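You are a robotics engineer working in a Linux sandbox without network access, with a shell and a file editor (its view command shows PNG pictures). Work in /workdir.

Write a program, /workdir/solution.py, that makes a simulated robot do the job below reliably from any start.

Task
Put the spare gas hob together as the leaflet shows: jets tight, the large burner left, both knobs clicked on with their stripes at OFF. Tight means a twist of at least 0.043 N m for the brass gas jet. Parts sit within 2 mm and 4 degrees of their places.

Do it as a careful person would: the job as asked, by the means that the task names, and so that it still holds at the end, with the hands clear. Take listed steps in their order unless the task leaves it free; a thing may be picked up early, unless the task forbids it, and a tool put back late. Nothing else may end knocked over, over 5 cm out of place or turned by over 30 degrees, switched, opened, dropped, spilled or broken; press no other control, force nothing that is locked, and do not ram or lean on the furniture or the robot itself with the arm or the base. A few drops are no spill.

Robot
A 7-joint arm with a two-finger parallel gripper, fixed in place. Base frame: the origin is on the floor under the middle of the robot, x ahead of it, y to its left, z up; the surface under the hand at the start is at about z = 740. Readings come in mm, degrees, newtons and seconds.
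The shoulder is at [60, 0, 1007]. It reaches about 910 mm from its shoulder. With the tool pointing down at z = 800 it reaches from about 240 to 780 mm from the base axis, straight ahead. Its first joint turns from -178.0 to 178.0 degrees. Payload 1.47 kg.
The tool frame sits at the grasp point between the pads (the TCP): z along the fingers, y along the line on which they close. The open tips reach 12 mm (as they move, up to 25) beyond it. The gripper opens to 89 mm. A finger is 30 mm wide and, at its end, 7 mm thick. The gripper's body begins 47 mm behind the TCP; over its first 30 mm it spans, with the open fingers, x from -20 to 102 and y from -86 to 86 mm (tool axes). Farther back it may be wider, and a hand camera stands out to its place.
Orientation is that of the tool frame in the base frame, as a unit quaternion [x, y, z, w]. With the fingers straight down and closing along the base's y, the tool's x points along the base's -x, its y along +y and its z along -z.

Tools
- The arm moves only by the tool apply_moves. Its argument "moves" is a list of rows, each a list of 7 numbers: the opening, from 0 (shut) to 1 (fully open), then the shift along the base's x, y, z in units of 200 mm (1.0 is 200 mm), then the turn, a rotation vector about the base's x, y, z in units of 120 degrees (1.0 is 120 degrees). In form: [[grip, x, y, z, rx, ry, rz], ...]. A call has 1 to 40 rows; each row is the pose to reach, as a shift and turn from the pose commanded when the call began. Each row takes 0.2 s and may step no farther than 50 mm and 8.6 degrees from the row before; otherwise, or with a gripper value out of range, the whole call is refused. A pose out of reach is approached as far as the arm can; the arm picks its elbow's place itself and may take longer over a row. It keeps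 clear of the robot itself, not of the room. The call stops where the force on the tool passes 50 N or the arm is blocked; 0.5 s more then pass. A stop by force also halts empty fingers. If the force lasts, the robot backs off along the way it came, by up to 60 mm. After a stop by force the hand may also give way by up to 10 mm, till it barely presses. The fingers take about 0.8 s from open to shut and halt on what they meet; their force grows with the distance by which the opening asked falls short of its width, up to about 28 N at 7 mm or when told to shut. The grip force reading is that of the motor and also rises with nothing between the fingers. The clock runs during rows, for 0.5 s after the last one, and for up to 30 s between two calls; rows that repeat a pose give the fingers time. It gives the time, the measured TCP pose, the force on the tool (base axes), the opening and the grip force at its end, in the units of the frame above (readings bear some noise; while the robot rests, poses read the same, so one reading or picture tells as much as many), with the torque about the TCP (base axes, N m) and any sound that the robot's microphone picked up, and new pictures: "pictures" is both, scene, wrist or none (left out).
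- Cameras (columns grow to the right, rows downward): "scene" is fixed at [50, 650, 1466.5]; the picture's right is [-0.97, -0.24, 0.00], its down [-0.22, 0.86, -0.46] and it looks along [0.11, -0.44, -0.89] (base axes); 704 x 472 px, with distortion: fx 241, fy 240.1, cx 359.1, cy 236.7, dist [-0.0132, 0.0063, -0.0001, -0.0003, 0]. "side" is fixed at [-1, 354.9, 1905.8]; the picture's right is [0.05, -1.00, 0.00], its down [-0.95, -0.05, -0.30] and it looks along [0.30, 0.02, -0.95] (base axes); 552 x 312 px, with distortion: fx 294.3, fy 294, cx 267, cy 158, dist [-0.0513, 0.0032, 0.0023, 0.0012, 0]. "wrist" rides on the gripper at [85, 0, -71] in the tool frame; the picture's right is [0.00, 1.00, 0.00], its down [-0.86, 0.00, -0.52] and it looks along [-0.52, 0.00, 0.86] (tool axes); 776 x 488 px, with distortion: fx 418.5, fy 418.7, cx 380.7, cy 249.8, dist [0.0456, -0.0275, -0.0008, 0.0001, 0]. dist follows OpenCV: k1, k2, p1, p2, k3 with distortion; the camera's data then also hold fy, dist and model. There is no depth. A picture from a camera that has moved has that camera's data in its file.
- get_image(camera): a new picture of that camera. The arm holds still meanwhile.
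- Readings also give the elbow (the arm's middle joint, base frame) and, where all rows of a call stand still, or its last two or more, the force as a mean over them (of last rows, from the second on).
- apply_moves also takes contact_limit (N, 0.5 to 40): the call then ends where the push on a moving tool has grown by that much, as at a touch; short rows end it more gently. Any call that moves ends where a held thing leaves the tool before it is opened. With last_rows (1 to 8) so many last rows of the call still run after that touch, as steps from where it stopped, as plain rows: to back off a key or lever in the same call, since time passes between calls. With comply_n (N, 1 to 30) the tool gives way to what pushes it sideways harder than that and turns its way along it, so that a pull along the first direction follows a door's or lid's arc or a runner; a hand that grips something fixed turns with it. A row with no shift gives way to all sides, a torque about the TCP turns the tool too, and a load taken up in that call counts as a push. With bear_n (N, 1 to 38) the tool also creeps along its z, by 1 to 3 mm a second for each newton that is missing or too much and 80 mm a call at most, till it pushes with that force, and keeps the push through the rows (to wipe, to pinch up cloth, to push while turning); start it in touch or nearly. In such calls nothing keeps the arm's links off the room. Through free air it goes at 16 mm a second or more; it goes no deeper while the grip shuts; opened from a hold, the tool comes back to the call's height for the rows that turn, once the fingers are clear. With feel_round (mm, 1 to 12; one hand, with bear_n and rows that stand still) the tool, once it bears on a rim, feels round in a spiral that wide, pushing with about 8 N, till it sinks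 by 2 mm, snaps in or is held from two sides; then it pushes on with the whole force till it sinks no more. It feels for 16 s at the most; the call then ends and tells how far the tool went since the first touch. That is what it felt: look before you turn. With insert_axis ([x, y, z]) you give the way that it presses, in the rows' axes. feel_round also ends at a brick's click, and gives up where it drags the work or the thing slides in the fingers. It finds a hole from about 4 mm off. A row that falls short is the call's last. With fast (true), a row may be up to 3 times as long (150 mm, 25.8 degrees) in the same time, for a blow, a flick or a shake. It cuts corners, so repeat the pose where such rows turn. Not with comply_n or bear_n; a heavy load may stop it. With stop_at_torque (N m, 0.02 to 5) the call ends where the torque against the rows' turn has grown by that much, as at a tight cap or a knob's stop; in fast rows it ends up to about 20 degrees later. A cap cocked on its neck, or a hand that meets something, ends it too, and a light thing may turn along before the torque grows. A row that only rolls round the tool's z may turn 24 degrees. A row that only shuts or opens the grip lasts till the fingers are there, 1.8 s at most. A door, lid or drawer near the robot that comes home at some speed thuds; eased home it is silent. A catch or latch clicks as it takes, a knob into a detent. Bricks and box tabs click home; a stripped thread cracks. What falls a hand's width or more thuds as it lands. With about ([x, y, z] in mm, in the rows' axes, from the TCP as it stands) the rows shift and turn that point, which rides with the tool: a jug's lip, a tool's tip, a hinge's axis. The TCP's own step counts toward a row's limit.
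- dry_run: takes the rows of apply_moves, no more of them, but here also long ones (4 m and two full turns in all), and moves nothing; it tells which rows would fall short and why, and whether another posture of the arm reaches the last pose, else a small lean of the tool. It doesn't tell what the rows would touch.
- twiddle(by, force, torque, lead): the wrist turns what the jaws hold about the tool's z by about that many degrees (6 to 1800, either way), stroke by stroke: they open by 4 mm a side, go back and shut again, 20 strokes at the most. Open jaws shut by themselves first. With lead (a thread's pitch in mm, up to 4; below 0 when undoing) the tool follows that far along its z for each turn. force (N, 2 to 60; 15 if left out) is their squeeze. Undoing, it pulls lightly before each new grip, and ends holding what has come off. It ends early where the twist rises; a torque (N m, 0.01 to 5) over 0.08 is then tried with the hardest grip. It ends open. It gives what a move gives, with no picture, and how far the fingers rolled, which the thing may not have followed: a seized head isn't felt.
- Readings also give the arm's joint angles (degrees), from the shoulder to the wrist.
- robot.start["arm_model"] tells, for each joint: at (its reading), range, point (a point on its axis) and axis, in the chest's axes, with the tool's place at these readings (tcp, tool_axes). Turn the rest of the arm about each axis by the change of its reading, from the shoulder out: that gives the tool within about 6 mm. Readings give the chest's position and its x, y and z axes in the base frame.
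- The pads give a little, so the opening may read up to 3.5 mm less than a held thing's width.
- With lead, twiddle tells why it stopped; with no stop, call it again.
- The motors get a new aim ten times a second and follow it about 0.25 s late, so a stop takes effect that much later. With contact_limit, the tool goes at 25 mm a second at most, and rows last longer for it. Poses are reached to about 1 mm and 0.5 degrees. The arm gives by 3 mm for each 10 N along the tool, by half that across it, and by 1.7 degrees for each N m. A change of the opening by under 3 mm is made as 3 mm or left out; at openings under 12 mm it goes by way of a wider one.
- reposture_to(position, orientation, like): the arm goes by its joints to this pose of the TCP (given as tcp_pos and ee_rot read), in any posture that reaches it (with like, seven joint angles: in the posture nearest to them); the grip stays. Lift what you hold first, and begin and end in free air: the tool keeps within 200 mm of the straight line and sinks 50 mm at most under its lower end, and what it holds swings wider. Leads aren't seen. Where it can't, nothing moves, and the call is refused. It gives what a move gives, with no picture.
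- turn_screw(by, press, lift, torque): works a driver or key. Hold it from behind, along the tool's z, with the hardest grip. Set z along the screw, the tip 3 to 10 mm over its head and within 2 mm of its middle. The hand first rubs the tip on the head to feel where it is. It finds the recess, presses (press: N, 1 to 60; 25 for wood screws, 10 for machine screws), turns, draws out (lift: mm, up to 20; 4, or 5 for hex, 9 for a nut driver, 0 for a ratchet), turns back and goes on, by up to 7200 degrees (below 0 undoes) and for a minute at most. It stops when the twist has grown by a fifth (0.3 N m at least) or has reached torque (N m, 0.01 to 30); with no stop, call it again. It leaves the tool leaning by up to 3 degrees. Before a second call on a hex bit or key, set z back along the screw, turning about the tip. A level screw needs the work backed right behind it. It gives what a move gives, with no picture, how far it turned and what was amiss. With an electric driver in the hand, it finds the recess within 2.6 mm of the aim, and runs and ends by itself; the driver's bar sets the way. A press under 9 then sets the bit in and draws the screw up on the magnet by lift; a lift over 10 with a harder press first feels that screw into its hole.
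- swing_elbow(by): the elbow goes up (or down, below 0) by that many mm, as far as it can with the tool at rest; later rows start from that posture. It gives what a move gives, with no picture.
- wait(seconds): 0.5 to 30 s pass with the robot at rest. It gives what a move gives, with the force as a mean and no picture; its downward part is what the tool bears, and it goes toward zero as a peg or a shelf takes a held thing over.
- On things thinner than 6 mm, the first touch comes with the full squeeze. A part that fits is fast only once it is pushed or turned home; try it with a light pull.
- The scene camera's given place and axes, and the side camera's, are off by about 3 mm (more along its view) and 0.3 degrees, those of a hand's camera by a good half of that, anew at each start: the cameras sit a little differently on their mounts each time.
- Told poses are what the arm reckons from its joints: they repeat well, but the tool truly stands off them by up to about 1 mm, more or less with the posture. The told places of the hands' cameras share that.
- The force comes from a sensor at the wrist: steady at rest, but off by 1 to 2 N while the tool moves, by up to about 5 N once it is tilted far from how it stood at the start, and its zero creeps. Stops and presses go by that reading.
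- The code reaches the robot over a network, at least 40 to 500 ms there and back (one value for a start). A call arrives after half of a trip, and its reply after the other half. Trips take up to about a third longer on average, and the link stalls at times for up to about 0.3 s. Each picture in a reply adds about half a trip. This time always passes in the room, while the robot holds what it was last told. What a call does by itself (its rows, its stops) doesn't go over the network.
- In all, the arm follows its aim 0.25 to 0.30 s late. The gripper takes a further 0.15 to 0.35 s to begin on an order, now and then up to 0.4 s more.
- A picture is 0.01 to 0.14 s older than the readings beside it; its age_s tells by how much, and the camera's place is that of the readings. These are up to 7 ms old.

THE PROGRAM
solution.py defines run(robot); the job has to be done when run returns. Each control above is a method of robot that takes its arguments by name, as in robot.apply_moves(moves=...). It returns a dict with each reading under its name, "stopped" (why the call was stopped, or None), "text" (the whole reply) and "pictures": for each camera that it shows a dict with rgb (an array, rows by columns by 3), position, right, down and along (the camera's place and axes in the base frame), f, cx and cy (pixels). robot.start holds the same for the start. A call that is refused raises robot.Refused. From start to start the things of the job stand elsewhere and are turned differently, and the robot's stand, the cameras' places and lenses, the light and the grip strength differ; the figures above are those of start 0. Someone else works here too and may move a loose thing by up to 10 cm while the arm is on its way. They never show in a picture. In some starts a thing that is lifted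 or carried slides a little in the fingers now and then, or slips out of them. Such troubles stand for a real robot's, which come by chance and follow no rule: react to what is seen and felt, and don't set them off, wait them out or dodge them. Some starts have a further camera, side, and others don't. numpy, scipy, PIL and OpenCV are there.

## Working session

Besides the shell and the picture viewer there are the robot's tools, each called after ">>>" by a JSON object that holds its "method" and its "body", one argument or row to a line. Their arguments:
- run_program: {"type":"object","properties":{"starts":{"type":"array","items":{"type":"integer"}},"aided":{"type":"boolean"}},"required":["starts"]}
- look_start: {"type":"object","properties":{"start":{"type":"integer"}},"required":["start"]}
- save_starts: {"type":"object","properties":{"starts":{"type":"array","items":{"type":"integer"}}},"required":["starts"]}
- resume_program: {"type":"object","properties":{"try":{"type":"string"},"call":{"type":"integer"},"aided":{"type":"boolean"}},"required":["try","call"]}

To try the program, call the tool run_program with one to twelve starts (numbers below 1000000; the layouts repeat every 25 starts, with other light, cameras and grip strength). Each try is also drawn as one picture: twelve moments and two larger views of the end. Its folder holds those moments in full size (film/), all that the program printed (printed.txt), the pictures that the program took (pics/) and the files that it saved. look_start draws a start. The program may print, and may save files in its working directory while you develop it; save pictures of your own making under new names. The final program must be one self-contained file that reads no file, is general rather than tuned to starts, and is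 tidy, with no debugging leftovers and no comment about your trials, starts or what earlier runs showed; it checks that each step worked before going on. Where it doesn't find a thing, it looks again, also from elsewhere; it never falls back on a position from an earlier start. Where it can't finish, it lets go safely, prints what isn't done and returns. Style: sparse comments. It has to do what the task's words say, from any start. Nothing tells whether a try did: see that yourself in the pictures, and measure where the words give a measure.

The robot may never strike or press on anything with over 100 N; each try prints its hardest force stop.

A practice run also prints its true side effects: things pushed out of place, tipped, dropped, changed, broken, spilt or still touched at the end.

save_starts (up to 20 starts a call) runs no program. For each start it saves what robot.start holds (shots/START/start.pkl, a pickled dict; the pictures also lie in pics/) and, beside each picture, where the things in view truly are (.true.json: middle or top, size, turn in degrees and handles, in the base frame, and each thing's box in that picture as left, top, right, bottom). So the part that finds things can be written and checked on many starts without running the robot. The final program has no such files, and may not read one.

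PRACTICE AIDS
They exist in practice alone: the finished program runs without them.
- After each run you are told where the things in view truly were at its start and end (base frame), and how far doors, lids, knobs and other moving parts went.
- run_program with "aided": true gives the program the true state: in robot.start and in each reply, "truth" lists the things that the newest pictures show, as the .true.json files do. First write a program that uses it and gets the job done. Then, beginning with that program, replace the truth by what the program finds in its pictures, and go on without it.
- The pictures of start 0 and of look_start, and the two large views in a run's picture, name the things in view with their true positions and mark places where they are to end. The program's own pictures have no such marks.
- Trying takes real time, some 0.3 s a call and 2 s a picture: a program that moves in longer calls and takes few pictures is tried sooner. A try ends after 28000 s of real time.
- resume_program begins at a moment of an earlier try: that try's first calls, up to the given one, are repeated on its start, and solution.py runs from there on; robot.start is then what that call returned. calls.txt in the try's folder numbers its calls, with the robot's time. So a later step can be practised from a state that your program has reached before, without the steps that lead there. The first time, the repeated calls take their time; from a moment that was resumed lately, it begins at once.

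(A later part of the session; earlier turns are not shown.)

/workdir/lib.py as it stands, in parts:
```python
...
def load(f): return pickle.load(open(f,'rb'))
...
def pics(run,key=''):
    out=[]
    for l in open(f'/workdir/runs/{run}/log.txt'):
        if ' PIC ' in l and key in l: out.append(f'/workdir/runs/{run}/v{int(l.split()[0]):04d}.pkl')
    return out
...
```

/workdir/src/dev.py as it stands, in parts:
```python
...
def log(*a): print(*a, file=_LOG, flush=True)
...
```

>>> {"method": "run_program", "body": {
  "starts": [31,36,37,28,32,39,25,34],
  "aided": true
}}

```text
start 31: the program ran to its end; ended at 1882 s after 1011 calls; force stops 4, the hardest at 79 N; side effects: hob grid large is still touched; picture: runs/022_start31/film.png
truly, at the start (base frame, mm): spare gas hob middle [507.0, 449.0, 770.0], turned -45.0 degrees; mixing tube middle [326.0, 279.0, 753.0], turned -161.0 degrees; steel drip ring middle [560.0, 88.0, 747.0], turned 135.0 degrees; large burner crown middle [596.0, 197.0, 749.0], turned 44.0 degrees; large burner cap middle [665.0, -18.0, 748.0], turned -36.0 degrees; iron pan support middle [783.0, 173.0, 768.0], turned -74.0 degrees; mixing tube middle [270.0, 445.0, 753.0], turned 68.0 degrees; steel drip ring middle [138.0, 550.0, 747.0], turned 68.0 degrees; small burner crown middle [168.0, 724.0, 749.0], turned -131.0 degrees; small burner cap middle [292.0, 592.0, 748.0], turned 70.0 degrees; iron pan support middle [348.0, 787.0, 768.0], turned -24.0 degrees; brass gas jet middle [369.0, 250.0, 747.0], turned -33.0 degrees; black gas knob middle [486.0, 158.0, 753.0], turned 142.0 degrees; brass gas jet middle [441.0, 245.0, 747.0], turned -26.0 degrees; black gas knob middle [313.0, 366.0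, 753.0], turned -94.0 degrees
truly, at the end (base frame, mm): 
the held thing left the tool; trying again
the held thing left the tool; trying again
the held thing left the tool; trying again
GAVE UP the large crown is not to be found
the held thing left the tool; trying again
the small cap is no longer where it was; trying again
the fingers met something beside the small cap; trying again
the fingers did not get the small cap; trying again
the small cap is no longer where it was; trying again
the fingers met something beside the small cap; trying again
the small cap is no longer where it was; trying again
the fingers met something beside the small cap; trying again
GAVE UP the small cap is not to be found
the pan support does not sit right; trying again
stopped in row 2: the force on the tool passed its limit at 50 N (the readings are from after the stop); the commanded pose is now the measured one; trying again
the pan support does not go down on its seat; trying again
the pan support does not go down on its seat; trying again
the pan support does not go down on its seat; trying again
the pan support does not go down on its seat; trying again
stopped in row 3: the force on the tool passed its limit at 74 N (the readings are from after the stop); the commanded pose is now the measured one; trying again
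stopped in row 3: the force on the tool passed its limit at 75 N (the readings are from after the stop); the commanded pose is now the measured one; trying again
stopped in row 3: the force on the tool passed its limit at 79 N (the readings are from after the stop); the commanded pose is now the measured one; trying again
GAVE UP the pan support would not go on
stopped in row 3: the held thing left the tool; the commanded pose is now the measured one
Not done: the left pan support
Not done: the right pan support
Not done: the left knob
Not done: the right knob
calls 1011 pictures 296 time 1881.9

start 36: the program ran to its end; ended at 1543 s after 925 calls; force stops 0; side effects: none; picture: runs/022_start36/film.png
truly, at the start (base frame, mm): spare gas hob middle [631.0, 76.0, 770.0], turned -96.0 degrees; mixing tube middle [436.0, -135.0, 753.0], turned 45.0 degrees; steel drip ring middle [482.0, -248.0, 747.0], turned -74.0 degrees; large burner crown middle [533.0, -392.0, 749.0], turned 147.0 degrees; large burner cap middle [404.0, -397.0, 748.0], turned -64.0 degrees; iron pan support middle [763.0, -270.0, 768.0], turned -77.0 degrees; mixing tube middle [511.0, 329.0, 753.0], turned -87.0 degrees; steel drip ring middle [510.0, 426.0, 747.0], turned 90.0 degrees; small burner crown middle [509.0, 555.0, 749.0], turned 14.0 degrees; small burner cap middle [408.0, 615.0, 748.0], turned -151.0 degrees; iron pan support middle [747.0, 488.0, 768.0], turned -40.0 degrees; brass gas jet middle [432.0, 243.0, 747.0], turned -73.0 degrees; black gas knob middle [390.0, 11.0, 753.0], turned 47.0 degrees; brass gas jet middle [463.0, 125.0, 747.0], turned 140.0 degrees; black gas knob middle [433.0, 321.0, 753.0], turned 137.0 degrees
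truly, at the end (base frame, mm): spare gas hob middle [631.0, 76.0, 770.0], turned -96.0 degrees; mixing tube middle [547.0, 46.0, 803.0], turned 140.0 degrees; steel drip ring middle [652.0, -4.0, 797.0], turned -44.0 degrees; large burner crown middle [671.0, 171.0, 817.0], turned -147.0 degrees; large burner cap middle [671.0, 171.0, 828.0], turned 8.0 degrees; iron pan support middle [653.0, -4.0, 818.0], turned -96.0 degrees; mixing tube middle [671.0, 171.0, 803.0], turned -122.0 degrees; steel drip ring middle [670.0, 172.0, 797.0], turned 0.0 degrees; small burner crown middle [652.0, -5.0, 802.0], turned -28.0 degrees; small burner cap middle [652.0, -5.0, 816.0], turned 168.0 degrees; iron pan support middle [671.0, 172.0, 818.0], turned -96.0 degrees; brass gas jet middle [671.0, 171.0, 799.0], turned -83.0 degrees; black gas knob middle [473.0, 17.0, 753.0], turned -175.0 degrees; black gas knob middle [554.0, 184.0, 805.0], turned -97.0 degrees
the held thing left the tool; trying again
the held thing left the tool; trying again
the fingers met something beside the mixing tube; trying again
the held thing left the tool; trying again
GAVE UP the mixing tube is not to be found
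the held thing left the tool; trying again
the held thing left the tool; trying again
the held thing left the tool; trying again
the small crown does not sit right; trying again
GAVE UP the small crown is not to be found
the held thing left the tool; trying again
the held thing left the tool; trying again
GAVE UP the knob is not to be found
calls 925 pictures 259 time 1543.2

start 37: the program ran to its end; ended at 2152 s after 1077 calls; force stops 0; side effects: none; picture: runs/022_start37/film.png
truly, at the start (base frame, mm): spare gas hob middle [442.0, 477.0, 770.0], turned -43.0 degrees; mixing tube middle [181.0, 439.0, 753.0], turned 137.0 degrees; steel drip ring middle [605.0, 206.0, 747.0], turned -52.0 degrees; large burner crown middle [678.0, 11.0, 749.0], turned 63.0 degrees; large burner cap middle [588.0, 60.0, 748.0], turned 58.0 degrees; iron pan support middle [770.0, 324.0, 768.0], turned 8.0 degrees; mixing tube middle [244.0, 419.0, 753.0], turned 140.0 degrees; steel drip ring middle [183.0, 603.0, 747.0], turned -49.0 degrees; small burner crown middle [75.0, 745.0, 749.0], turned 114.0 degrees; small burner cap middle [51.0, 658.0, 748.0], turned 174.0 degrees; iron pan support middle [257.0, 788.0, 768.0], turned 176.0 degrees; brass gas jet middle [389.0, 300.0, 747.0], turned -80.0 degrees; black gas knob middle [420.0, 234.0, 753.0], turned -23.0 degrees; brass gas jet middle [327.0, 304.0, 747.0], turned -20.0 degrees; black gas knob middle [127.0, 496.0, 753.0], turned 147.0 degrees
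truly, at the end (base frame, mm): 
the held thing left the tool; trying again
the held thing left the tool; trying again
GAVE UP the mixing tube is not to be found
the held thing left the tool; trying again
GAVE UP the large crown is not to be found
the small crown does not sit right; trying again
the small crown is no longer where it was; trying again
GAVE UP the small crown is not to be found
the held thing left the tool; trying again
the held thing left the tool; trying again
the small cap is no longer where it was; trying again
the fingers did not get the small cap; trying again
the small cap is no longer where it was; trying again
the fingers met something beside the small cap; trying again
the small cap is no longer where it was; trying again
the fingers met something beside the small cap; trying again
the small cap is no longer where it was; trying again
the fingers met something beside the small cap; trying again
GAVE UP the small cap would not go on
the held thing left the tool; trying again
GAVE UP the pan support is not to be found
the held thing left the tool; trying again
GAVE UP the knob is not to be found
calls 1077 pictures 331 time 2152.1

start 28: the program ran to its end; ended at 1876 s after 1053 calls; force stops 1, the hardest at 50 N; side effects: none; picture: runs/022_start28/film.png
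truly, at the start (base frame, mm): spare gas hob middle [723.0, 84.0, 770.0], turned -86.0 degrees; mixing tube middle [443.0, -69.0, 753.0], turned -12.0 degrees; steel drip ring middle [491.0, -257.0, 747.0], turned 131.0 degrees; large burner crown middle [781.0, -407.0, 749.0], turned -142.0 degrees; large burner cap middle [560.0, -486.0, 748.0], turned -79.0 degrees; iron pan support middle [685.0, -225.0, 768.0], turned -98.0 degrees; mixing tube middle [552.0, 120.0, 753.0], turned 37.0 degrees; steel drip ring middle [552.0, 391.0, 747.0], turned -80.0 degrees; small burner crown middle [591.0, 524.0, 749.0], turned 53.0 degrees; small burner cap middle [503.0, 547.0, 748.0], turned 23.0 degrees; iron pan support middle [736.0, 446.0, 768.0], turned 80.0 degrees; brass gas jet middle [501.0, -41.0, 747.0], turned 94.0 degrees; black gas knob middle [538.0, -95.0, 753.0], turned -77.0 degrees; brass gas jet middle [508.0, 49.0, 747.0], turned -141.0 degrees; black gas knob middle [504.0, 227.0, 753.0], turned -4.0 degrees
truly, at the end (base frame, mm): spare gas hob middle [723.0, 85.0, 770.0], turned -86.0 degrees; mixing tube middle [759.0, 9.0, 803.0], turned 73.0 degrees; steel drip ring middle [759.0, 10.0, 797.0], turned 161.0 degrees; large burner crown middle [877.0, -272.0, 749.0], turned 47.0 degrees; large burner cap middle [746.0, 186.0, 824.0], turned -36.0 degrees; iron pan support middle [758.0, 9.0, 818.0], turned 4.0 degrees; mixing tube middle [746.0, 185.0, 803.0], turned 27.0 degrees; steel drip ring middle [745.0, 185.0, 797.0], turned 1.0 degrees; small burner crown middle [759.0, 8.0, 817.0], turned 12.0 degrees; small burner cap middle [748.0, 42.0, 806.0], turned 63.0 degrees; iron pan support middle [745.0, 186.0, 818.0], turned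 4.0 degrees; brass gas jet middle [758.0, 10.0, 799.0], turned -95.0 degrees; black gas knob middle [628.0, 177.0, 805.0], turned -86.0 degrees; brass gas jet middle [746.0, 185.0, 799.0], turned 91.0 degrees; black gas knob middle [554.0, 160.0, 753.0], turned -151.0 degrees; gas hob leaflet middle [1010.0, 53.0, 873.0], turned -92.0 degrees
the held thing left the tool; trying again
the fingers met something beside the jet; trying again
the fingers met something beside the jet; trying again
the held thing left the tool; trying again
stopped in row 1: the force on the tool passed its limit at 50 N (the readings are from after the stop); the commanded pose is now the measured one; trying again
the drip ring does not go down on its seat; trying again
the drip ring does not go down on its seat; trying again
the drip ring does not go down on its seat; trying again
the drip ring does not go down on its seat; trying again
the drip ring does not go down on its seat; trying again
the drip ring does not go down on its seat; trying again
the drip ring does not go down on its seat; trying again
GAVE UP the drip ring would not go on
the held thing left the tool; trying again
GAVE UP the large crown is not to be found
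the held thing left the tool; trying again
GAVE UP the small cap is not to be found
the held thing left the tool; trying again
the held thing left the tool; trying again
GAVE UP the knob is not to be found
calls 1053 pictures 271 time 1876.2

start 32: the program ran to its end; ended at 2528 s after 1436 calls; force stops 0; side effects: none; picture: runs/022_start32/film.png
truly, at the start (base frame, mm): spare gas hob middle [665.0, -50.0, 770.0], turned -92.0 degrees; mixing tube middle [441.0, -138.0, 753.0], turned 46.0 degrees; steel drip ring middle [450.0, -341.0, 747.0], turned 91.0 degrees; large burner crown middle [429.0, -537.0, 749.0], turned 88.0 degrees; large burner cap middle [659.0, -510.0, 748.0], turned -54.0 degrees; iron pan support middle [636.0, -345.0, 768.0], turned -97.0 degrees; mixing tube middle [430.0, -254.0, 753.0], turned 2.0 degrees; steel drip ring middle [482.0, 267.0, 747.0], turned -92.0 degrees; small burner crown middle [531.0, 468.0, 749.0], turned -64.0 degrees; small burner cap middle [453.0, 513.0, 748.0], turned 125.0 degrees; iron pan support middle [694.0, 273.0, 768.0], turned 2.0 degrees; brass gas jet middle [496.0, -137.0, 747.0], turned -27.0 degrees; black gas knob middle [492.0, -242.0, 753.0], turned 112.0 degrees; brass gas jet middle [493.0, 7.0, 747.0], turned -78.0 degrees; black gas knob middle [486.0, 88.0, 753.0], turned -134.0 degrees
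truly, at the end (base frame, mm): spare gas hob middle [665.0, 154.0, 770.0], turned -82.0 degrees; mixing tube middle [478.0, -130.0, 753.0], turned -22.0 degrees; steel drip ring middle [533.0, -317.0, 747.0], turned 130.0 degrees; large burner crown middle [668.0, 289.0, 811.0], turned 101.0 degrees; large burner cap middle [589.0, 155.0, 798.0], turned -167.0 degrees; iron pan support middle [706.0, 83.0, 818.0], turned -82.0 degrees; mixing tube middle [681.0, 256.0, 803.0], turned -4.0 degrees; steel drip ring middle [681.0, 255.0, 797.0], turned -92.0 degrees; small burner crown middle [706.0, 82.0, 799.0], turned -108.0 degrees; small burner cap middle [551.0, 416.0, 748.0], turned 163.0 degrees; iron pan support middle [681.0, 257.0, 818.0], turned 8.0 degrees; black gas knob middle [564.0, 240.0, 805.0], turned -82.0 degrees; black gas knob middle [480.0, 216.0, 753.0], turned -116.0 degrees
the held thing left the tool; trying again
the held thing left the tool; trying again
GAVE UP the mixing tube is not to be found
the held thing left the tool; trying again
the held thing left the tool; trying again
GAVE UP the drip ring is not to be found
the small crown does not sit right; trying again
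the small crown does not sit right; trying again
the small crown does not sit right; trying again
the small crown does not sit right; trying again
the small crown does not sit right; trying again
the small crown does not sit right; trying again
the small crown does not sit right; trying again
the small crown does not sit right; trying again
the small crown does not sit right; trying again
GAVE UP the small crown would not go on
the held thing left the tool; trying again
the hob is not to be seen in its place; trying again
the large cap is no longer where it was; trying again
the large cap is no longer where it was; trying again
the large cap does not go down on its seat; trying again
GAVE UP the large cap is not to be found
the held thing left the tool; trying again
GAVE UP the small cap is not to be found
the held thing left the tool; trying again
stopped in row 5: the held thing left the tool; the commanded pose is now the measured one; trying again
the hob is not to be seen in its place; trying again
GAVE UP the knob is not to be found
calls 1436 pictures 431 time 2528.1

start 39: the program ran to its end; ended at 1477 s after 847 calls; force stops 0; side effects: none; picture: runs/022_start39/film.png
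truly, at the start (base frame, mm): spare gas hob middle [492.0, 434.0, 770.0], turned -47.0 degrees; mixing tube middle [305.0, 377.0, 753.0], turned -13.0 degrees; steel drip ring middle [493.0, 116.0, 747.0], turned -157.0 degrees; large burner crown middle [726.0, 92.0, 749.0], turned 32.0 degrees; large burner cap middle [696.0, -33.0, 748.0], turned -105.0 degrees; iron pan support middle [753.0, 274.0, 768.0], turned 127.0 degrees; mixing tube middle [239.0, 370.0, 753.0], turned -176.0 degrees; steel drip ring middle [160.0, 533.0, 747.0], turned -23.0 degrees; small burner crown middle [49.0, 782.0, 749.0], turned 175.0 degrees; small burner cap middle [132.0, 679.0, 748.0], turned 47.0 degrees; iron pan support middle [295.0, 664.0, 768.0], turned -34.0 degrees; brass gas jet middle [397.0, 303.0, 747.0], turned 44.0 degrees; black gas knob middle [366.0, 261.0, 753.0], turned -21.0 degrees; brass gas jet middle [268.0, 306.0, 747.0], turned 7.0 degrees; black gas knob middle [247.0, 445.0, 753.0], turned -60.0 degrees
truly, at the end (base frame, mm): spare gas hob middle [492.0, 433.0, 770.0], turned -47.0 degrees; mixing tube middle [567.0, 398.0, 803.0], turned -22.0 degrees; steel drip ring middle [568.0, 398.0, 797.0], turned -137.0 degrees; large burner crown middle [447.0, 528.0, 817.0], turned 94.0 degrees; large burner cap middle [447.0, 527.0, 828.0], turned -93.0 degrees; iron pan support middle [567.0, 397.0, 818.0], turned 133.0 degrees; mixing tube middle [447.0, 527.0, 803.0], turned -175.0 degrees; steel drip ring middle [447.0, 527.0, 797.0], turned -38.0 degrees; small burner crown middle [566.0, 397.0, 817.0], turned 122.0 degrees; small burner cap middle [567.0, 397.0, 828.0], turned 1.0 degrees; iron pan support middle [447.0, 527.0, 818.0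], turned -47.0 degrees; brass gas jet middle [566.0, 397.0, 799.0], turned 137.0 degrees; black gas knob middle [360.0, 447.0, 805.0], turned -47.0 degrees; brass gas jet middle [447.0, 527.0, 799.0], turned -22.0 degrees; black gas knob middle [275.0, 370.0, 753.0], turned 12.0 degrees
the held thing left the tool; trying again
the jet is no longer where it was; trying again
the held thing left the tool; trying again
the held thing left the tool; trying again
the held thing left the tool; trying again
GAVE UP the drip ring is not to be found
the held thing left the tool; trying again
the held thing left the tool; trying again
the large cap is no longer where it was; trying again
the large cap is no longer where it was; trying again
the large cap is no longer where it was; trying again
the large cap is no longer where it was; trying again
the large cap is no longer where it was; trying again
the held thing left the tool; trying again
GAVE UP the knob is not to be found
calls 847 pictures 246 time 1477.4

start 25: the program ran to its end; ended at 1126 s after 701 calls; force stops 0; side effects: none; picture: runs/022_start25/film.png
truly, at the start (base frame, mm): spare gas hob middle [446.0, 379.0, 770.0], turned -41.0 degrees; mixing tube middle [379.0, 59.0, 753.0], turned 15.0 degrees; steel drip ring middle [503.0, 19.0, 747.0], turned -51.0 degrees; large burner crown middle [747.0, -91.0, 749.0], turned -121.0 degrees; large burner cap middle [595.0, -91.0, 748.0], turned 120.0 degrees; iron pan support middle [729.0, 128.0, 768.0], turned 43.0 degrees; mixing tube middle [237.0, 305.0, 753.0], turned 19.0 degrees; steel drip ring middle [142.0, 535.0, 747.0], turned 25.0 degrees; small burner crown middle [-55.0, 605.0, 749.0], turned -161.0 degrees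; small burner cap middle [84.0, 729.0, 748.0], turned 126.0 degrees; iron pan support middle [293.0, 674.0, 768.0], turned 26.0 degrees; brass gas jet middle [376.0, 163.0, 747.0], turned -146.0 degrees; black gas knob middle [419.0, 128.0, 753.0], turned -39.0 degrees; brass gas jet middle [333.0, 189.0, 747.0], turned 119.0 degrees; black gas knob middle [132.0, 337.0, 753.0], turned -11.0 degrees; gas hob leaflet middle [713.0, 520.0, 873.0], turned -45.0 degrees
truly, at the end (base frame, mm): spare gas hob middle [446.0, 379.0, 770.0], turned -41.0 degrees; mixing tube middle [392.0, 467.0, 803.0], turned 13.0 degrees; steel drip ring middle [526.0, 354.0, 797.0], turned -13.0 degrees; large burner crown middle [392.0, 467.0, 817.0], turned -56.0 degrees; large burner cap middle [391.0, 467.0, 828.0], turned 179.0 degrees; iron pan support middle [524.0, 350.0, 818.0], turned 49.0 degrees; mixing tube middle [169.0, 329.0, 753.0], turned -43.0 degrees; steel drip ring middle [392.0, 467.0, 797.0], turned -1.0 degrees; small burner crown middle [524.0, 351.0, 802.0], turned 129.0 degrees; small burner cap middle [524.0, 351.0, 816.0], turned 72.0 degrees; iron pan support middle [392.0, 467.0, 818.0], turned 49.0 degrees; black gas knob middle [446.0, 262.0, 805.0], turned -41.0 degrees; black gas knob middle [314.0, 378.0, 805.0], turned -41.0 degrees; gas hob leaflet middle [713.0, 520.0, 873.0], turned -45.0 degrees
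the held thing left the tool; trying again
GAVE UP the mixing tube is not to be found
the held thing left the tool; trying again
the small crown does not sit right; trying again
the small crown is no longer where it was; trying again
the small crown does not sit right; trying again
the small crown is no longer where it was; trying again
the small crown is no longer where it was; trying again
the small crown does not sit right; trying again
the small crown does not sit right; trying again
the small crown is no longer where it was; trying again
the small crown is no longer where it was; trying again
GAVE UP the small crown would not go on
the held thing left the tool; trying again
calls 701 pictures 186 time 1126.1

start 34: the program ran to its end; ended at 2447 s after 1531 calls; force stops 0; side effects: none; picture: runs/022_start34/film.png
truly, at the start (base frame, mm): spare gas hob middle [649.0, 87.0, 770.0], turned -95.0 degrees; mixing tube middle [413.0, -43.0, 753.0], turned -109.0 degrees; steel drip ring middle [473.0, -236.0, 747.0], turned -88.0 degrees; large burner crown middle [589.0, -294.0, 749.0], turned -23.0 degrees; large burner cap middle [471.0, -365.0, 748.0], turned 27.0 degrees; iron pan support middle [738.0, -309.0, 768.0], turned 98.0 degrees; mixing tube middle [438.0, 74.0, 753.0], turned 118.0 degrees; steel drip ring middle [514.0, 401.0, 747.0], turned -15.0 degrees; small burner crown middle [525.0, 587.0, 749.0], turned 151.0 degrees; small burner cap middle [438.0, 564.0, 748.0], turned 85.0 degrees; iron pan support middle [710.0, 428.0, 768.0], turned -65.0 degrees; brass gas jet middle [419.0, 13.0, 747.0], turned -37.0 degrees; black gas knob middle [443.0, -129.0, 753.0], turned -100.0 degrees; brass gas jet middle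 [487.0, 141.0, 747.0], turned 159.0 degrees; black gas knob middle [455.0, 198.0, 753.0], turned 174.0 degrees
truly, at the end (base frame, mm): spare gas hob middle [649.0, 87.0, 770.0], turned -95.0 degrees; mixing tube middle [673.0, 7.0, 803.0], turned -89.0 degrees; steel drip ring middle [672.0, 6.0, 797.0], turned -59.0 degrees; large burner crown middle [687.0, 183.0, 817.0], turned 25.0 degrees; large burner cap middle [687.0, 183.0, 828.0], turned 89.0 degrees; iron pan support middle [718.0, -252.0, 768.0], turned 97.0 degrees; mixing tube middle [687.0, 183.0, 803.0], turned 140.0 degrees; steel drip ring middle [688.0, 183.0, 797.0], turned -39.0 degrees; small burner crown middle [680.0, 82.0, 799.0], turned 107.0 degrees; small burner cap middle [657.0, 31.0, 807.0], turned 64.0 degrees; iron pan support middle [686.0, 183.0, 818.0], turned -95.0 degrees; black gas knob middle [437.0, 34.0, 753.0], turned -85.0 degrees; brass gas jet middle [673.0, 8.0, 799.0], turned 108.0 degrees; black gas knob middle [569.0, 193.0, 805.0], turned -95.0 degrees; gas hob leaflet middle [937.0, 136.0, 873.0], turned -93.0 degrees
the jet is no longer where it was; trying again
the held thing left the tool; trying again
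the fingers met something beside the small crown; trying again
the fingers met something beside the small crown; trying again
the fingers met something beside the small crown; trying again
the fingers met something beside the small crown; trying again
the fingers met something beside the small crown; trying again
the fingers met something beside the small crown; trying again
the fingers met something beside the small crown; trying again
the fingers met something beside the small crown; trying again
GAVE UP the small crown would not go on
the held thing left the tool; trying again
the small cap is no longer where it was; trying again
the small cap is no longer where it was; trying again
the fingers met something beside the small cap; trying again
the small cap is no longer where it was; trying again
the small cap is no longer where it was; trying again
the small cap is no longer where it was; trying again
the small cap is no longer where it was; trying again
the small cap is no longer where it was; trying again
GAVE UP the small cap would not go on
the pan support does not go down on its seat; trying again
the pan support does not go down on its seat; trying again
stopped in row 3: the held thing left the tool; the commanded pose is now the measured one; trying again
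the pan support does not go down on its seat; trying again
the pan support does not go down on its seat; trying again
stopped in row 8: the held thing left the tool; the commanded pose is now the measured one; trying again
the pan support does not go down on its seat; trying again
the pan support does not go down on its seat; trying again
the pan support does not go down on its seat; trying again
the pan support does not go down on its seat; trying again
GAVE UP the pan support would not go on
the held thing left the tool; trying again
GAVE UP the knob is not to be found
calls 1531 pictures 447 time 2447.1
```

```bash
cd /workdir; for d in runs/022_*; do echo == $d; grep -E "DROPPED|not to be found|would not go" $d/log.txt | cut -c1-150 | sed 's/!! //'; done
```

```text
== runs/022_start25
DROPPED mixing tube row 1 of 5 hand [-90.0, -45.0, 71.0] ([-165.0, -250.0, -37.0], 'tilt', 90)
advance the mixing tube is not to be found
DROPPED large crown row 5 of 15 hand [209.0, -87.0, 70.0] ([287.0, -133.0, -41.0], 'tilt', 0)
fit the small crown would not go on
DROPPED large cap row 10 of 14 hand [-51.0, -20.0, 84.0] ([61.0, -79.0, 8.0], 'tilt', 0)
== runs/022_start28
DROPPED jet row 3 of 18 hand [89.0, -220.0, 57.0] ([150.0, -225.0, -43.0], 'tilt', 90)
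DROPPED drip ring row 6 of 7 hand [-37.0, -16.0, 77.0] ([-88.0, -7.0, 30.0], 'tilt', 29)
fit the drip ring would not go on
DROPPED large crown row 3 of 14 hand [251.0, -5.0, 75.0] ([324.0, 82.0, -41.0], 'tilt', 180)
advance the large crown is not to be found
DROPPED small cap row 13 of 14 hand [88.0, 0.0, 96.0] ([57.0, -8.0, 17.0], 'tilt', 159)
advance the small cap is not to be found
DROPPED pan support row 0 of 6 hand [200.0, -87.0, 144.0] ([280.0, -72.0, -22.0], 'tilt', 0)
DROPPED knob row 4 of 11 hand [-110.0, -162.0, 116.0] ([-75.0, -192.0, -37.0], 'tilt', 127)
advance the knob is not to be found
== runs/022_start31
DROPPED mixing tube row 4 of 7 hand [88.0, 1.0, 79.0] ([79.0, -42.0, 13.0], 'tilt', 0)
DROPPED drip ring row 0 of 7 hand [-175.0, -102.0, 76.0] ([-253.0, -156.0, -43.0], 'tilt', 0)
DROPPED large crown row 0 of 9 hand [138.0, -97.0, 69.0] None
advance the large crown is not to be found
DROPPED small cap row 5 of 8 hand [87.0, -0.0, 95.0] None
advance the small cap is not to be found
fit the pan support would not go on
== runs/022_start32
DROPPED jet row 8 of 9 hand [0.0, -104.0, 57.0] ([8.0, -114.0, 7.0], 'tilt', 90)
DROPPED mixing tube row 0 of 8 hand [33.0, -158.0, 71.0] ([97.0, -215.0, -37.0], 'tilt', 90)
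advance the mixing tube is not to be found
DROPPED drip ring row 0 of 7 hand [-161.0, -107.0, 77.0] ([-237.0, -161.0, -43.0], 'tilt', 0)
DROPPED drip ring row 3 of 7 hand [68.0, -20.0, 77.0] ([-87.0, 1.0, 7.0], 'tilt', 0)
advance the drip ring is not to be found
fit the small crown would not go on
DROPPED large cap row 4 of 13 hand [171.0, -10.0, 87.0] ([305.0, -17.0, -42.0], 'tilt', 180)
advance the large cap is not to be found
DROPPED small cap row 3 of 12 hand [-145.0, -96.0, 96.0] ([1.0, -105.0, 8.0], 'tilt', 180)
advance the small cap is not to be found
DROPPED knob row 4 of 7 hand [-88.0, -118.0, 115.0] ([-75.0, -205.0, -37.0], 'tilt', 127)
advance the knob is not to be found
== runs/022_start34
DROPPED small crown row 10 of 14 hand [46.0, -14.0, 84.0] ([-15.0, -36.0, 9.0], 'tilt', 0)
fit the small crown would not go on
DROPPED small cap row 12 of 14 hand [87.0, 0.0, 96.0] ([63.0, -16.0, 17.0], 'tilt', 34)
fit the small cap would not go on
fit the pan support would not go on
DROPPED knob row 2 of 5 hand [88.0, -117.0, 114.0] ([80.0, -238.0, -37.0], 'tilt', 127)
advance the knob is not to be found
== runs/022_start36
DROPPED jet row 3 of 5 hand [0.0, -105.0, 50.0] ([-27.0, -103.0, 7.0], 'tilt', 90)
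DROPPED mixing tube row 4 of 6 hand [-87.0, 0.0, 71.0] ([-109.0, -25.0, 13.0], 'tilt', 0)
DROPPED mixing tube row 5 of 6 hand [88.0, -0.0, 79.0] ([49.0, -109.0, 13.0], 'tilt', 90)
advance the mixing tube is not to be found
DROPPED drip ring row 1 of 7 hand [-147.0, -52.0, 76.0] ([-262.0, -73.0, -43.0], 'tilt', 0)
DROPPED large crown row 0 of 13 hand [354.0, -60.0, 69.0] ([430.0, -70.0, -41.0], 'tilt', 0)
DROPPED small crown row 3 of 13 hand [-203.0, -109.0, 82.0] ([-251.0, -117.0, -41.0], 'tilt', 0)
advance the small crown is not to be found
DROPPED large cap row 3 of 14 hand [251.0, -117.0, 84.0] ([350.0, -154.0, -42.0], 'tilt', 0)
DROPPED knob row 3 of 18 hand [97.0, -213.0, 115.0] ([86.0, -180.0, -37.0], 'tilt', 127)
advance the knob is not to be found
== runs/022_start37
DROPPED jet row 4 of 5 hand [-0.0, -105.0, 49.0] ([5.0, -99.0, 7.0], 'tilt', 90)
DROPPED mixing tube row 0 of 6 hand [-120.0, -119.0, 71.0] ([-93.0, -209.0, -37.0], 'tilt', 0)
advance the mixing tube is not to be found
DROPPED large crown row 4 of 14 hand [209.0, -103.0, 71.0] None
advance the large crown is not to be found
advance the small crown is not to be found
DROPPED large cap row 6 of 13 hand [65.0, -72.0, 83.0] None
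DROPPED small cap row 9 of 12 hand [87.0, 0.0, 95.0] None
fit the small cap would not go on
DROPPED pan support row 1 of 6 hand [169.0, -30.0, 144.0] None
advance the pan support is not to be found
DROPPED knob row 0 of 3 hand [89.0, -118.0, 115.0] None
advance the knob is not to be found
== runs/022_start39
DROPPED jet row 2 of 7 hand [-6.0, -153.0, 49.0] ([-24.0, -174.0, -43.0], 'tilt', 90)
DROPPED mixing tube row 3 of 6 hand [88.0, 0.0, 79.0] ([46.0, -54.0, 13.0], 'tilt', 0)
DROPPED drip ring row 0 of 7 hand [-153.0, -95.0, 76.0] ([-252.0, -156.0, -43.0], 'tilt', 0)
DROPPED drip ring row 6 of 7 hand [34.0, 5.0, 75.0] ([86.0, -2.0, 28.0], 'tilt', 27)
advance the drip ring is not to be found
DROPPED large crown row 0 of 12 hand [292.0, -66.0, 71.0] ([360.0, -80.0, -41.0], 'tilt', 0)
DROPPED large cap row 11 of 14 hand [-88.0, 1.0, 84.0] ([-16.0, -26.0, 10.0], 'tilt', 16)
DROPPED knob row 1 of 3 hand [-88.0, -117.0, 115.0] ([-90.0, -232.0, -37.0], 'tilt', 127)
advance the knob is not to be found
```

```bash
cd /workdir && cat hobtrack.py; python3 hobtrack.py 022_start32 | head -30
```

```text
import sys
from lib import *
for run in sys.argv[1:]:
    last={}
    print(run)
    for f in pics(run):
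        d=load(f)
        for t in d['T']:
            if t['name']=='spare gas hob':
                k=(tuple(t['centre']),t['yaw'])
                if last.get('h')!=k: print('  ',f[-8:-4],d['where'],k)
                last['h']=k
022_start32
   0003 find_hob.locate_hob.look_at ((665.0, -50.0, 770.0), -92.0)
   0781 advance.put_in_place.carry_to_hob ((665.0, 154.0, 770.0), -82.0)
```

```bash
cd /workdir && awk '$1>=752 && $1<=782 && $1+0>0 || (/^(##|!!)/ && last>=752 && last<=782) {print} $1+0>0{last=$1}' runs/022_start32/log.txt | cut -c1-210; python3 - <<'E'
exec(open('/workdir/lib.py').read())
for f in pics('022_start32'):
    n=int(f[-8:-4])
    if 700<n<790:
        d=load(f); print(n,d['where'],[(t['centre'],t['yaw']) for t in d['T'] if t['name']=='spare gas hob'])
E
```

```text
752 PIC find.survey.look_at
753 travel.go._send2 t 1389.2 [506.5, -478.0, 987.5] F [0.9, 0.2, 2.0] Mz -0.05 w 88.8 q [-27, 20, -22, 99, 12, 38, -7] 
754 PIC find.survey.look_at
755 travel.go._send2 t 1391.3 [680.9, -487.2, 984.3] F [0.4, 0.3, 2.4] Mz -0.05 w 88.8 q [-28, 44, -15, 67, 16, 36, -8] 
756 PIC find.survey.look_at
757 travel.go._send2 t 1394.9 [650.4, -37.0, 987.3] F [0.5, -0.1, 1.6] Mz 0.0 w 88.8 q [1, 7, -4, 115, 0, 33, 0] 
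758 PIC advance.find.look_at
759 travel.go._send2 t 1401.0 [647.0, -331.6, 868.4] F [0.4, 0.6, 1.3] Mz -0.04 w 88.8 q [-19, 31, -11, 101, 12, 23, -8] 
760 travel.go._send2 t 1402.8 [647.0, -333.3, 824.0] F [0.5, 0.3, 1.6] Mz -0.02 w 88.8 q [-21, 36, -9, 102, 14, 18, -10] 
761 PIC find.examine.look_at
762 rise.go._send2 t 1404.4 [646.7, -332.8, 867.6] F [0.4, 0.5, 1.1] Mz -0.02 w 88.8 q [-20, 31, -11, 101, 12, 24, -8] 
763 travel.go._send2 t 1406.3 [646.3, -331.2, 867.5] F [0.5, 0.6, 1.4] Mz -0.04 w 88.8 q [-20, 31, -11, 101, 12, 24, -8] 
764 travel.go._send2 t 1408.2 [646.5, -331.3, 824.1] F [0.4, 0.5, 1.6] Mz -0.04 w 88.8 q [-21, 36, -9, 102, 14, 18, -10] 
765 PIC find.examine.look_at
766 rise.go._send2 t 1409.8 [645.9, -330.3, 867.6] F [0.4, 0.3, 1.2] Mz -0.02 w 88.8 q [-20, 31, -11, 102, 12, 23, -9] 
767 travel.go._send2 t 1412.5 [643.3, -346.7, 867.7] F [0.3, 0.4, 1.8] Mz -0.03 w 88.8 q [-42, 34, 9, 94, 19, 34, -55] 
768 travel.go._send2 t 1414.3 [643.9, -347.4, 825.1] F [0.5, 0.2, 1.9] Mz -0.02 w 88.8 q [-42, 39, 10, 94, 20, 30, -57] 
769 PIC find.examine.look_at
## examine large cap at [307.0, -16.0, -50.0] -> [671.4, -344.5, 740.0] up 1 err [1.4, -0.5, -0.5] true tilt 180 yaw 172.0 mine 0.0
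## choose_grasp twist 30 pitch 0 roll 0 slack 22 intr 0
770 rise.go._send2 t 1416.9 [643.2, -346.9, 866.3] F [0.4, -0.1, 1.6] Mz 0.01 w 88.8 q [-42, 34, 9, 94, 19, 34, -55] 
771 travel.go._send2 t 1418.6 [670.8, -345.2, 867.2] F [0.2, 0.1, 1.5] Mz 0.01 w 72.0 q [-28, 57, -3, 48, 2, 76, -31] 
772 travel.go._send2 t 1420.7 [671.7, -344.7, 790.1] F [0.6, -0.2, 1.3] Mz 0.0 w 72.0 q [-28, 61, -3, 53, 3, 66, -31] 
773 PIC _fit2.advance.grip
774 lower.go._send2 t 1423.8 [671.5, -344.4, 767.8] F [0.6, -0.3, 1.6] Mz 0.0 w 72.0 q [-28, 62, -2, 54, 3, 64, -31] 
775 grip.grip._send2 t 1426.1 [671.2, -344.5, 768.2] F [0.1, -0.6, 1.5] Mz 0.0 w 59.1 q [-28, 62, -2, 54, 3, 64, -31] 
776 PIC _fit2.advance
777 rise.go._send2 t 1427.6 [669.5, -343.3, 802.8] F [-0.4, 0.2, -4.2] Mz 0.01 w 59.1 q [-28, 60, -3, 53, 2, 68, -31] 
778 rise.go._send2 t 1429.7 [671.8, -344.1, 875.2] F [0.3, 0.0, -4.2] Mz 0.0 w 59.1 q [-28, 57, -3, 45, 2, 78, -31] 
779 travel.go._send2 t 1432.3 [698.5, 36.7, 875.5] F [0.2, -10.4, -0.7] Mz 0.04 w 59.1 q [4, 38, 1, 78, -4, 64, 2] 
780 travel.go._send2 t 1433.4 [698.2, 37.1, 875.3] F [0.5, -13.6, -1.1] Mz 0.03 w 59.1 q [4, 38, 1, 78, -4, 64, 2] 
781 PIC advance.put_in_place.carry_to_hob
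## hob_unmoved False 0
782 rise.go._send2 t 1435.0 [697.7, 36.6, 875.6] F [2.1, -14.3, -6.8] Mz 0.12 w 59.1 q [4, 38, 1, 78, -4, 64, 2] 
701 find.examine.look_at [([665.0, -50.0, 770.0], -92.0)]
705 find.examine.look_at [([665.0, -50.0, 770.0], -92.0)]
709 find.examine.look_at [([665.0, -50.0, 770.0], -92.0)]
713 find.examine.look_at [([665.0, -50.0, 770.0], -92.0)]
716 find.survey.look_at [([665.0, -50.0, 770.0], -92.0)]
718 find.survey.look_at [([665.0, -50.0, 770.0], -92.0)]
720 find.survey.look_at [([665.0, -50.0, 770.0], -92.0)]
722 find.survey.look_at [([665.0, -50.0, 770.0], -92.0)]
724 find.survey.look_at [([665.0, -50.0, 770.0], -92.0)]
726 find.survey.look_at [([665.0, -50.0, 770.0], -92.0)]
728 advance.find.look_at [([665.0, -50.0, 770.0], -92.0)]
731 find.examine.look_at [([665.0, -50.0, 770.0], -92.0)]
735 find.examine.look_at [([665.0, -50.0, 770.0], -92.0)]
739 find.examine.look_at [([665.0, -50.0, 770.0], -92.0)]
743 find.examine.look_at [([665.0, -50.0, 770.0], -92.0)]
746 find.survey.look_at [([665.0, -50.0, 770.0], -92.0)]
748 find.survey.look_at [([665.0, -50.0, 770.0], -92.0)]
750 find.survey.look_at [([665.0, -50.0, 770.0], -92.0)]
752 find.survey.look_at [([665.0, -50.0, 770.0], -92.0)]
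754 find.survey.look_at [([665.0, -50.0, 770.0], -92.0)]
756 find.survey.look_at [([665.0, -50.0, 770.0], -92.0)]
758 advance.find.look_at [([665.0, -50.0, 770.0], -92.0)]
761 find.examine.look_at [([665.0, -50.0, 770.0], -92.0)]
765 find.examine.look_at [([665.0, -50.0, 770.0], -92.0)]
769 find.examine.look_at [([665.0, -50.0, 770.0], -92.0)]
773 _fit2.advance.grip [([665.0, -50.0, 770.0], -92.0)]
776 _fit2.advance [([665.0, -50.0, 770.0], -92.0)]
781 advance.put_in_place.carry_to_hob [([665.0, 154.0, 770.0], -82.0)]
785 advance.put_in_place.carry_to_hob [([665.0, 154.0, 770.0], -82.0)]
787 advance.put_in_place.carry_to_hob [([665.0, 154.0, 770.0], -82.0)]
```

```bash
cd /workdir && grep -n -B6 -A1 "passed its limit" runs/022_start31/log.txt | grep -v "^--" | cut -c1-230 | head -36;  grep -n -B7 "passed its limit" runs/022_start28/log.txt | head -8 | cut -c1-230
```

```text
1062-882 rise.go._send2 t 1535.7 [740.0, 161.7, 843.1] F [0.3, -0.8, -5.5] Mz 0.0 w 8.0 q [11, 58, 6, 49, -5, 74, -1] 
1063-883 rise.go._send2 t 1537.7 [742.5, 161.5, 923.1] F [1.2, -0.8, -3.7] Mz -0.01 w 8.0 q [12, 61, 6, 31, -5, 88, -2] 
1064-884 travel.go._send2 t 1540.9 [428.4, 510.4, 923.9] F [0.4, -0.5, -3.8] Mz -0.01 w 8.0 q [41, 35, 18, 78, -11, 69, 15] 
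1065-885 PIC advance.put_in_place.carry_to_hob
1066-## in_hand pan support shift [-0.7, 0.7, 0.0] tilt -0.4 share 0.48
1067-## in_hand pan support shift [-0.3, 0.1, -0.0] tilt -0.7 share 0.55
1068:886 lower_home.go._send2 t 1542.8 [430.7, 515.6, 914.1] F [0.8, -1.0, -1.4] Mz -0.05 w 8.0 q [41, 34, 18, 80, -11, 65, 15] stops so far: 1, the hardest at 50 N stopped in row 2: the force on the tool passed its limit at 50 N 
1069:!! lower_home stopped in row 2: the force on the tool passed its limit at 50 N (the readings are from after the stop); the commanded pose is now the measured one
1070-887 is_fast.go._send2 t 1546.0 [429.2, 516.3, 925.7] F [0.9, -0.5, -3.7] Mz -0.01 w 7.6 q [41, 34, 18, 79, -11, 67, 15] stops so far: 1, the hardest at 50 N
1208-!! advance the pan support does not go down on its seat
1209-994 is_fast.go._send2 t 1858.5 [425.3, 526.1, 906.4] F [1.6, 0.0, -2.1] Mz 0.02 w 8.4 q [44, 35, 16, 81, -12, 62, 19] stops so far: 1, the hardest at 50 N
1210-## is_fast False
1211-995 rise.go._send2 t 1860.4 [424.4, 527.2, 923.5] F [1.1, -0.7, -4.0] Mz 0.0 w 7.6 q [44, 34, 16, 78, -11, 66, 18] stops so far: 1, the hardest at 50 N
1212-996 travel.go._send2 t 1863.4 [708.0, 172.9, 927.6] F [-8.9, 12.6, 2.9] Mz 0.84 w 10.1 q [10, 46, 6, 56, 0, 78, -5] stops so far: 1, the hardest at 50 N
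1213-997 travel.go._send2 t 1864.5 [708.4, 173.4, 927.9] F [-11.5, 16.8, 4.2] Mz 1.02 w 10.1 q [10, 46, 6, 56, 0, 79, -4] stops so far: 1, the hardest at 50 N
1214:998 put_down.go._send2 t 1865.8 [710.9, 174.4, 924.6] F [-0.4, 1.5, -1.2] Mz 0.09 w 10.1 q [9, 45, 7, 59, 1, 75, -5] stops so far: 2, the hardest at 74 N stopped in row 3: the force on the tool passed its limit at 74 N (the r
1215:!! recover stopped in row 3: the force on the tool passed its limit at 74 N (the readings are from after the stop); the commanded pose is now the measured one
1216-999 travel.go._send2 t 1866.8 [711.0, 175.6, 925.9] F [-2.9, 18.7, -0.6] Mz 0.73 w 9.7 q [10, 45, 6, 59, 0, 76, -4] stops so far: 2, the hardest at 74 N
1217-1000 travel.go._send2 t 1868.0 [713.1, 164.5, 927.4] F [-4.4, 15.9, 2.2] Mz 0.77 w 9.7 q [11, 45, 5, 59, -1, 76, -3] stops so far: 2, the hardest at 74 N
1218:1001 put_down.go._send2 t 1869.2 [715.5, 162.8, 922.4] F [-0.4, 3.1, -3.3] Mz 0.17 w 10.1 q [9, 43, 6, 62, 0, 72, -4] stops so far: 3, the hardest at 75 N stopped in row 3: the force on the tool passed its limit at 75 N (the 
1219:!! recover stopped in row 3: the force on the tool passed its limit at 75 N (the readings are from after the stop); the commanded pose is now the measured one
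1220-1002 rise.go._send2 t 1870.2 [715.5, 165.1, 923.7] F [0.3, 2.6, -3.3] Mz 0.11 w 10.1 q [10, 44, 5, 61, -1, 73, -4] stops so far: 3, the hardest at 75 N
1221-1003 travel.go._send2 t 1871.3 [714.4, 167.0, 926.3] F [0.6, 9.9, -3.0] Mz 0.37 w 10.1 q [11, 46, 5, 57, -2, 76, -2] stops so far: 3, the hardest at 75 N
1222-1004 travel.go._send2 t 1872.3 [714.1, 166.9, 926.4] F [0.5, 13.4, -2.1] Mz 0.46 w 10.1 q [11, 46, 5, 58, -2, 76, -2] stops so far: 3, the hardest at 75 N
1223:1005 put_down.go._send2 t 1873.6 [715.4, 159.0, 885.7] F [-0.8, 1.2, -8.3] Mz 0.07 w 6.3 q [10, 46, 5, 64, -1, 70, -3] stops so far: 4, the hardest at 79 N stopped in row 3: the force on the tool passed its limit at 79 N (the
1224:!! recover stopped in row 3: the force on the tool passed its limit at 79 N (the readings are from after the stop); the commanded pose is now the measured one
1225-!! fit the pan support would not go on
341-## examine drip ring at [335.0, -287.0, -50.0] -> [490.4, -256.3, 740.0] up 1 err [-0.6, 0.7, 0.5] true tilt 0 yaw 131.0 mine 0.0
342-## choose_grasp twist -21 pitch 0 roll 0 slack 206 intr 0
343-280 rise.go._send2 t 554.4 [468.0, -243.2, 858.5] F [-0.7, 1.1, 0.3] Mz -0.04 w 88.9 q [-21, 0, -10, 148, -2, 7, 2] 
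344-281 travel.go._send2 t 556.6 [528.5, -219.1, 858.0] F [-0.4, 0.4, 0.5] Mz 0.0 w 13.7 q [-18, 16, -8, 115, 3, 49, 19] 
345-282 travel.go._send2 t 557.6 [528.5, -219.6, 793.2] F [-0.2, 0.2, 0.3] Mz 0.01 w 13.7 q [-18, 24, -7, 117, 4, 40, 18] 
346-283 PIC _fit2.advance.grip
347-284 lower.go._send2 t 560.4 [529.1, -219.1, 769.5] F [-0.1, 0.2, 0.2] Mz 0.01 w 13.7 q [-19, 26, -7, 117, 5, 36, 17] 
348:285 grip.grip._send2 t 561.6 [529.8, -219.3, 770.9] F [-1.0, 0.5, 0.2] Mz -0.01 w 4.3 q [-18, 26, -7, 117, 5, 37, 17] stops so far: 1, the hardest at 50 N stopped in row 1: the force on the tool passed its limit at 50 N (the r
```

```bash
cd /workdir && python3 - <<'E'
import re,glob
rows=[]
for d in sorted(glob.glob('runs/02[012]_*')):
    L=open(d+'/log.txt').read().split('\n'); cur=None
    for i,l in enumerate(L):
        if l.startswith('## examine') and 'None' not in l: cur=l
        if 'PIC' in l and l.endswith('advance.grip') and cur and 'drip ring' in cur and '740.0] up' in cur:
            out=[]
            for m in L[i+1:i+5]:
                g=re.match(r'\d+ (\S+) t \S+ \[(.*?)\] F \[(.*?)\] Mz \S+ w (\S+)',m)
                if not g: break
                out.append(f"{g[1].split('.')[0]} z{g[2].split(', ')[2]} Fz{g[3].split(', ')[2]} w{g[4]}"+(' T' if 'TOUCH' in m else '')+(' STOP' if 'passed' in m else ''))
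            print(d[5:].replace('start',''),' | '.join(out))
E
```

```text
020_0 grip z769.6 Fz0.2 w13.6 | advance z770.5 Fz1.7 w3.2
020_0 grip z769.9 Fz-0.2 w13.6 | advance z770.6 Fz1.7 w4.0
020_2 grip z770.0 Fz0.5 w14.0 | advance z771.5 Fz2.9 w4.4
020_2 grip z770.2 Fz0.6 w14.0 | advance z771.5 Fz2.6 w4.4
020_3 grip z769.7 Fz0.8 w14.4 | advance z771.2 Fz2.2 w4.1
020_3 grip z769.9 Fz-0.6 w14.4 | advance z771.2 Fz2.2 w4.1
020_3 grip z769.8 Fz-0.8 w13.7 | advance z771.0 Fz1.3 w4.4
020_5 grip z769.5 Fz0.4 w14.1 | advance z771.3 Fz3.2 w4.2
020_5 grip z770.3 Fz0.4 w13.7 | advance z771.1 Fz2.6 w4.2
020_6 grip z769.4 Fz0.4 w13.6 | advance z770.2 Fz2.3 w4.0
020_6 grip z770.0 Fz0.5 w14.4 | advance z770.4 Fz2.0 w3.6
020_7 grip z769.8 Fz-0.1 w13.6 | advance z770.7 Fz2.5 w3.1
020_7 grip z770.1 Fz0.1 w13.9 | advance z771.0 Fz2.1 w4.4
020_8 grip z769.9 Fz1.4 w13.9 | advance z770.9 Fz2.8 w3.7
020_8 grip z770.2 Fz0.9 w13.6 | advance z770.7 Fz3.0 w4.0
020_9 grip z770.3 Fz-0.7 w13.7 | advance z770.7 Fz1.5 w3.2
020_9 grip z769.9 Fz-0.8 w13.7 | advance z770.8 Fz0.9 w3.6
021_108 grip z770.1 Fz-0.3 w14.4 | advance z771.0 Fz2.4 w3.7
021_108 grip z769.5 Fz0.0 w13.7 | advance z771.0 Fz2.9 w4.1
021_11 grip z769.9 Fz0.3 w14.0 | advance z771.3 Fz2.5 w4.4
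021_11 grip z769.8 Fz0.2 w14.0 T | advance z771.0 Fz0.0 w14.0 | advance z771.3 Fz1.9 w4.4
021_12 grip z769.7 Fz0.2 w13.5 | advance z770.9 Fz2.5 w3.9
021_12 grip z770.2 Fz0.0 w14.3 | advance z770.9 Fz1.7 w3.9
021_12 grip z769.2 Fz0.2 w14.0 | advance z770.9 Fz3.5 w3.6
021_12 grip z770.4 Fz0.4 w14.0 | advance z770.9 Fz1.3 w4.4
021_12 grip z769.6 Fz0.5 w13.5 | advance z770.9 Fz3.5 w3.9
021_12 grip z770.1 Fz0.2 w14.0 | advance z770.8 Fz2.2 w3.6
021_12 grip z770.0 Fz0.3 w13.5 | advance z770.7 Fz2.1 w3.9
021_127 grip z770.6 Fz0.4 w13.9 | advance z771.1 Fz1.9 w4.3
021_127 grip z769.9 Fz0.4 w13.9 | advance z771.1 Fz3.4 w4.3
021_13 grip z769.9 Fz0.0 w13.7 | advance z770.8 Fz1.9 w3.2
021_13 grip z770.0 Fz0.2 w13.7 | advance z770.9 Fz2.6 w3.6
021_14 grip z770.1 Fz1.2 w13.5 | advance z770.8 Fz2.6 w3.6
021_14 grip z769.6 Fz0.3 w13.9 | advance z771.1 Fz3.5 w3.3
021_14 grip z769.8 Fz0.4 w13.5 | advance z771.2 Fz3.1 w3.6
021_15 grip z769.8 Fz0.4 w14.0 | advance z771.1 Fz2.2 w3.6
021_15 grip z769.4 Fz0.3 w13.5 T | advance z770.5 Fz0.1 w13.5 | advance z770.8 Fz0.6 w3.9
021_26 grip z769.7 Fz0.8 w13.7 | advance z770.8 Fz2.7 w4.3
021_26 grip z770.2 Fz0.4 w14.4 | advance z770.7 Fz2.3 w3.2
021_5 grip z769.4 Fz0.4 w13.7 | advance z771.2 Fz2.8 w4.2
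021_5 grip z769.8 Fz0.5 w13.7 T | advance z770.9 Fz0.2 w13.7 | advance z771.2 Fz1.9 w4.2
021_54 grip z769.5 Fz-0.1 w14.0 | advance z771.0 Fz2.9 w4.4
021_54 grip z770.0 Fz0.3 w14.0 | advance z770.9 Fz2.3 w3.6
021_6 grip z770.0 Fz0.1 w14.0 | advance z770.3 Fz1.8 w4.0
021_6 grip z769.3 Fz0.1 w13.6 | advance z770.4 Fz2.7 w3.6
021_85 grip z769.5 Fz0.4 w14.3 | advance z770.8 Fz3.1 w3.9
021_85 grip z769.9 Fz0.4 w14.3 | advance z771.0 Fz2.7 w3.6
022_25 lower z770.0 Fz0.2 w13.6 | grip z770.9 Fz3.5 w3.2
022_25 lower z769.9 Fz-0.3 w14.5 | grip z770.9 Fz1.7 w3.9
022_28 lower z769.8 Fz0.0 w14.4 | grip z770.7 Fz3.0 w4.0
022_28 lower z769.5 Fz0.2 w13.7 | grip z770.9 Fz0.2 w4.3 STOP
022_28 lower z770.1 Fz-0.5 w13.7 | grip z770.6 Fz2.0 w3.2
022_28 lower z769.5 Fz0.0 w13.7 | grip z770.6 Fz2.7 w4.3
022_28 lower z769.6 Fz-0.1 w14.4 | grip z770.7 Fz2.6 w3.2
022_28 lower z769.9 Fz-0.3 w14.0 | grip z770.6 Fz2.3 w4.3
022_28 lower z770.0 Fz0.1 w14.0 | grip z770.9 Fz2.5 w4.0
022_28 lower z770.0 Fz-0.1 w13.7 | grip z770.8 Fz1.7 w4.3
022_28 lower z769.1 Fz0.6 w14.4 T | grip z770.1 Fz0.4 w14.4 | grip z770.9 Fz1.6 w3.2
022_28 lower z769.7 Fz-0.1 w13.7 | grip z770.8 Fz2.0 w4.3
022_31 lower z769.9 Fz0.3 w13.7 | grip z771.0 Fz2.6 w4.0
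022_31 lower z769.8 Fz0.5 w14.5 | grip z771.0 Fz1.6 w4.4
022_31 lower z769.9 Fz0.5 w13.7 T | grip z771.0 Fz0.1 w13.7 | grip z771.0 Fz0.3 w3.6
022_32 lower z769.7 Fz1.5 w14.0 T | grip z770.5 Fz0.7 w14.0 | grip z770.7 Fz1.6 w3.2
022_32 lower z769.9 Fz1.0 w13.7 | grip z770.8 Fz4.6 w4.0
022_32 lower z769.9 Fz1.2 w13.7 | grip z770.9 Fz3.6 w4.4
022_34 lower z770.0 Fz1.2 w13.7 | grip z771.7 Fz2.9 w3.2
022_34 lower z771.0 Fz1.7 w13.7 T | grip z772.1 Fz0.3 w13.7 | grip z772.0 Fz0.4 w3.6
022_36 lower z770.1 Fz-0.3 w13.7 | grip z770.5 Fz0.7 w4.3
022_36 lower z769.4 Fz0.0 w13.9 | grip z770.4 Fz1.1 w4.0
022_36 lower z769.7 Fz0.0 w13.7 | grip z770.6 Fz1.5 w4.3
022_37 lower z769.7 Fz-0.7 w13.6 | grip z771.0 Fz2.0 w4.0
022_37 lower z769.8 Fz-0.7 w14.3 | grip z771.0 Fz1.1 w4.0
022_39 lower z769.8 Fz0.6 w14.0 | grip z769.9 Fz1.0 w3.5
022_39 lower z769.7 Fz0.6 w14.0 | grip z770.1 Fz1.0 w4.3
022_39 lower z769.8 Fz0.9 w13.7 | grip z770.3 Fz2.2 w3.9
```

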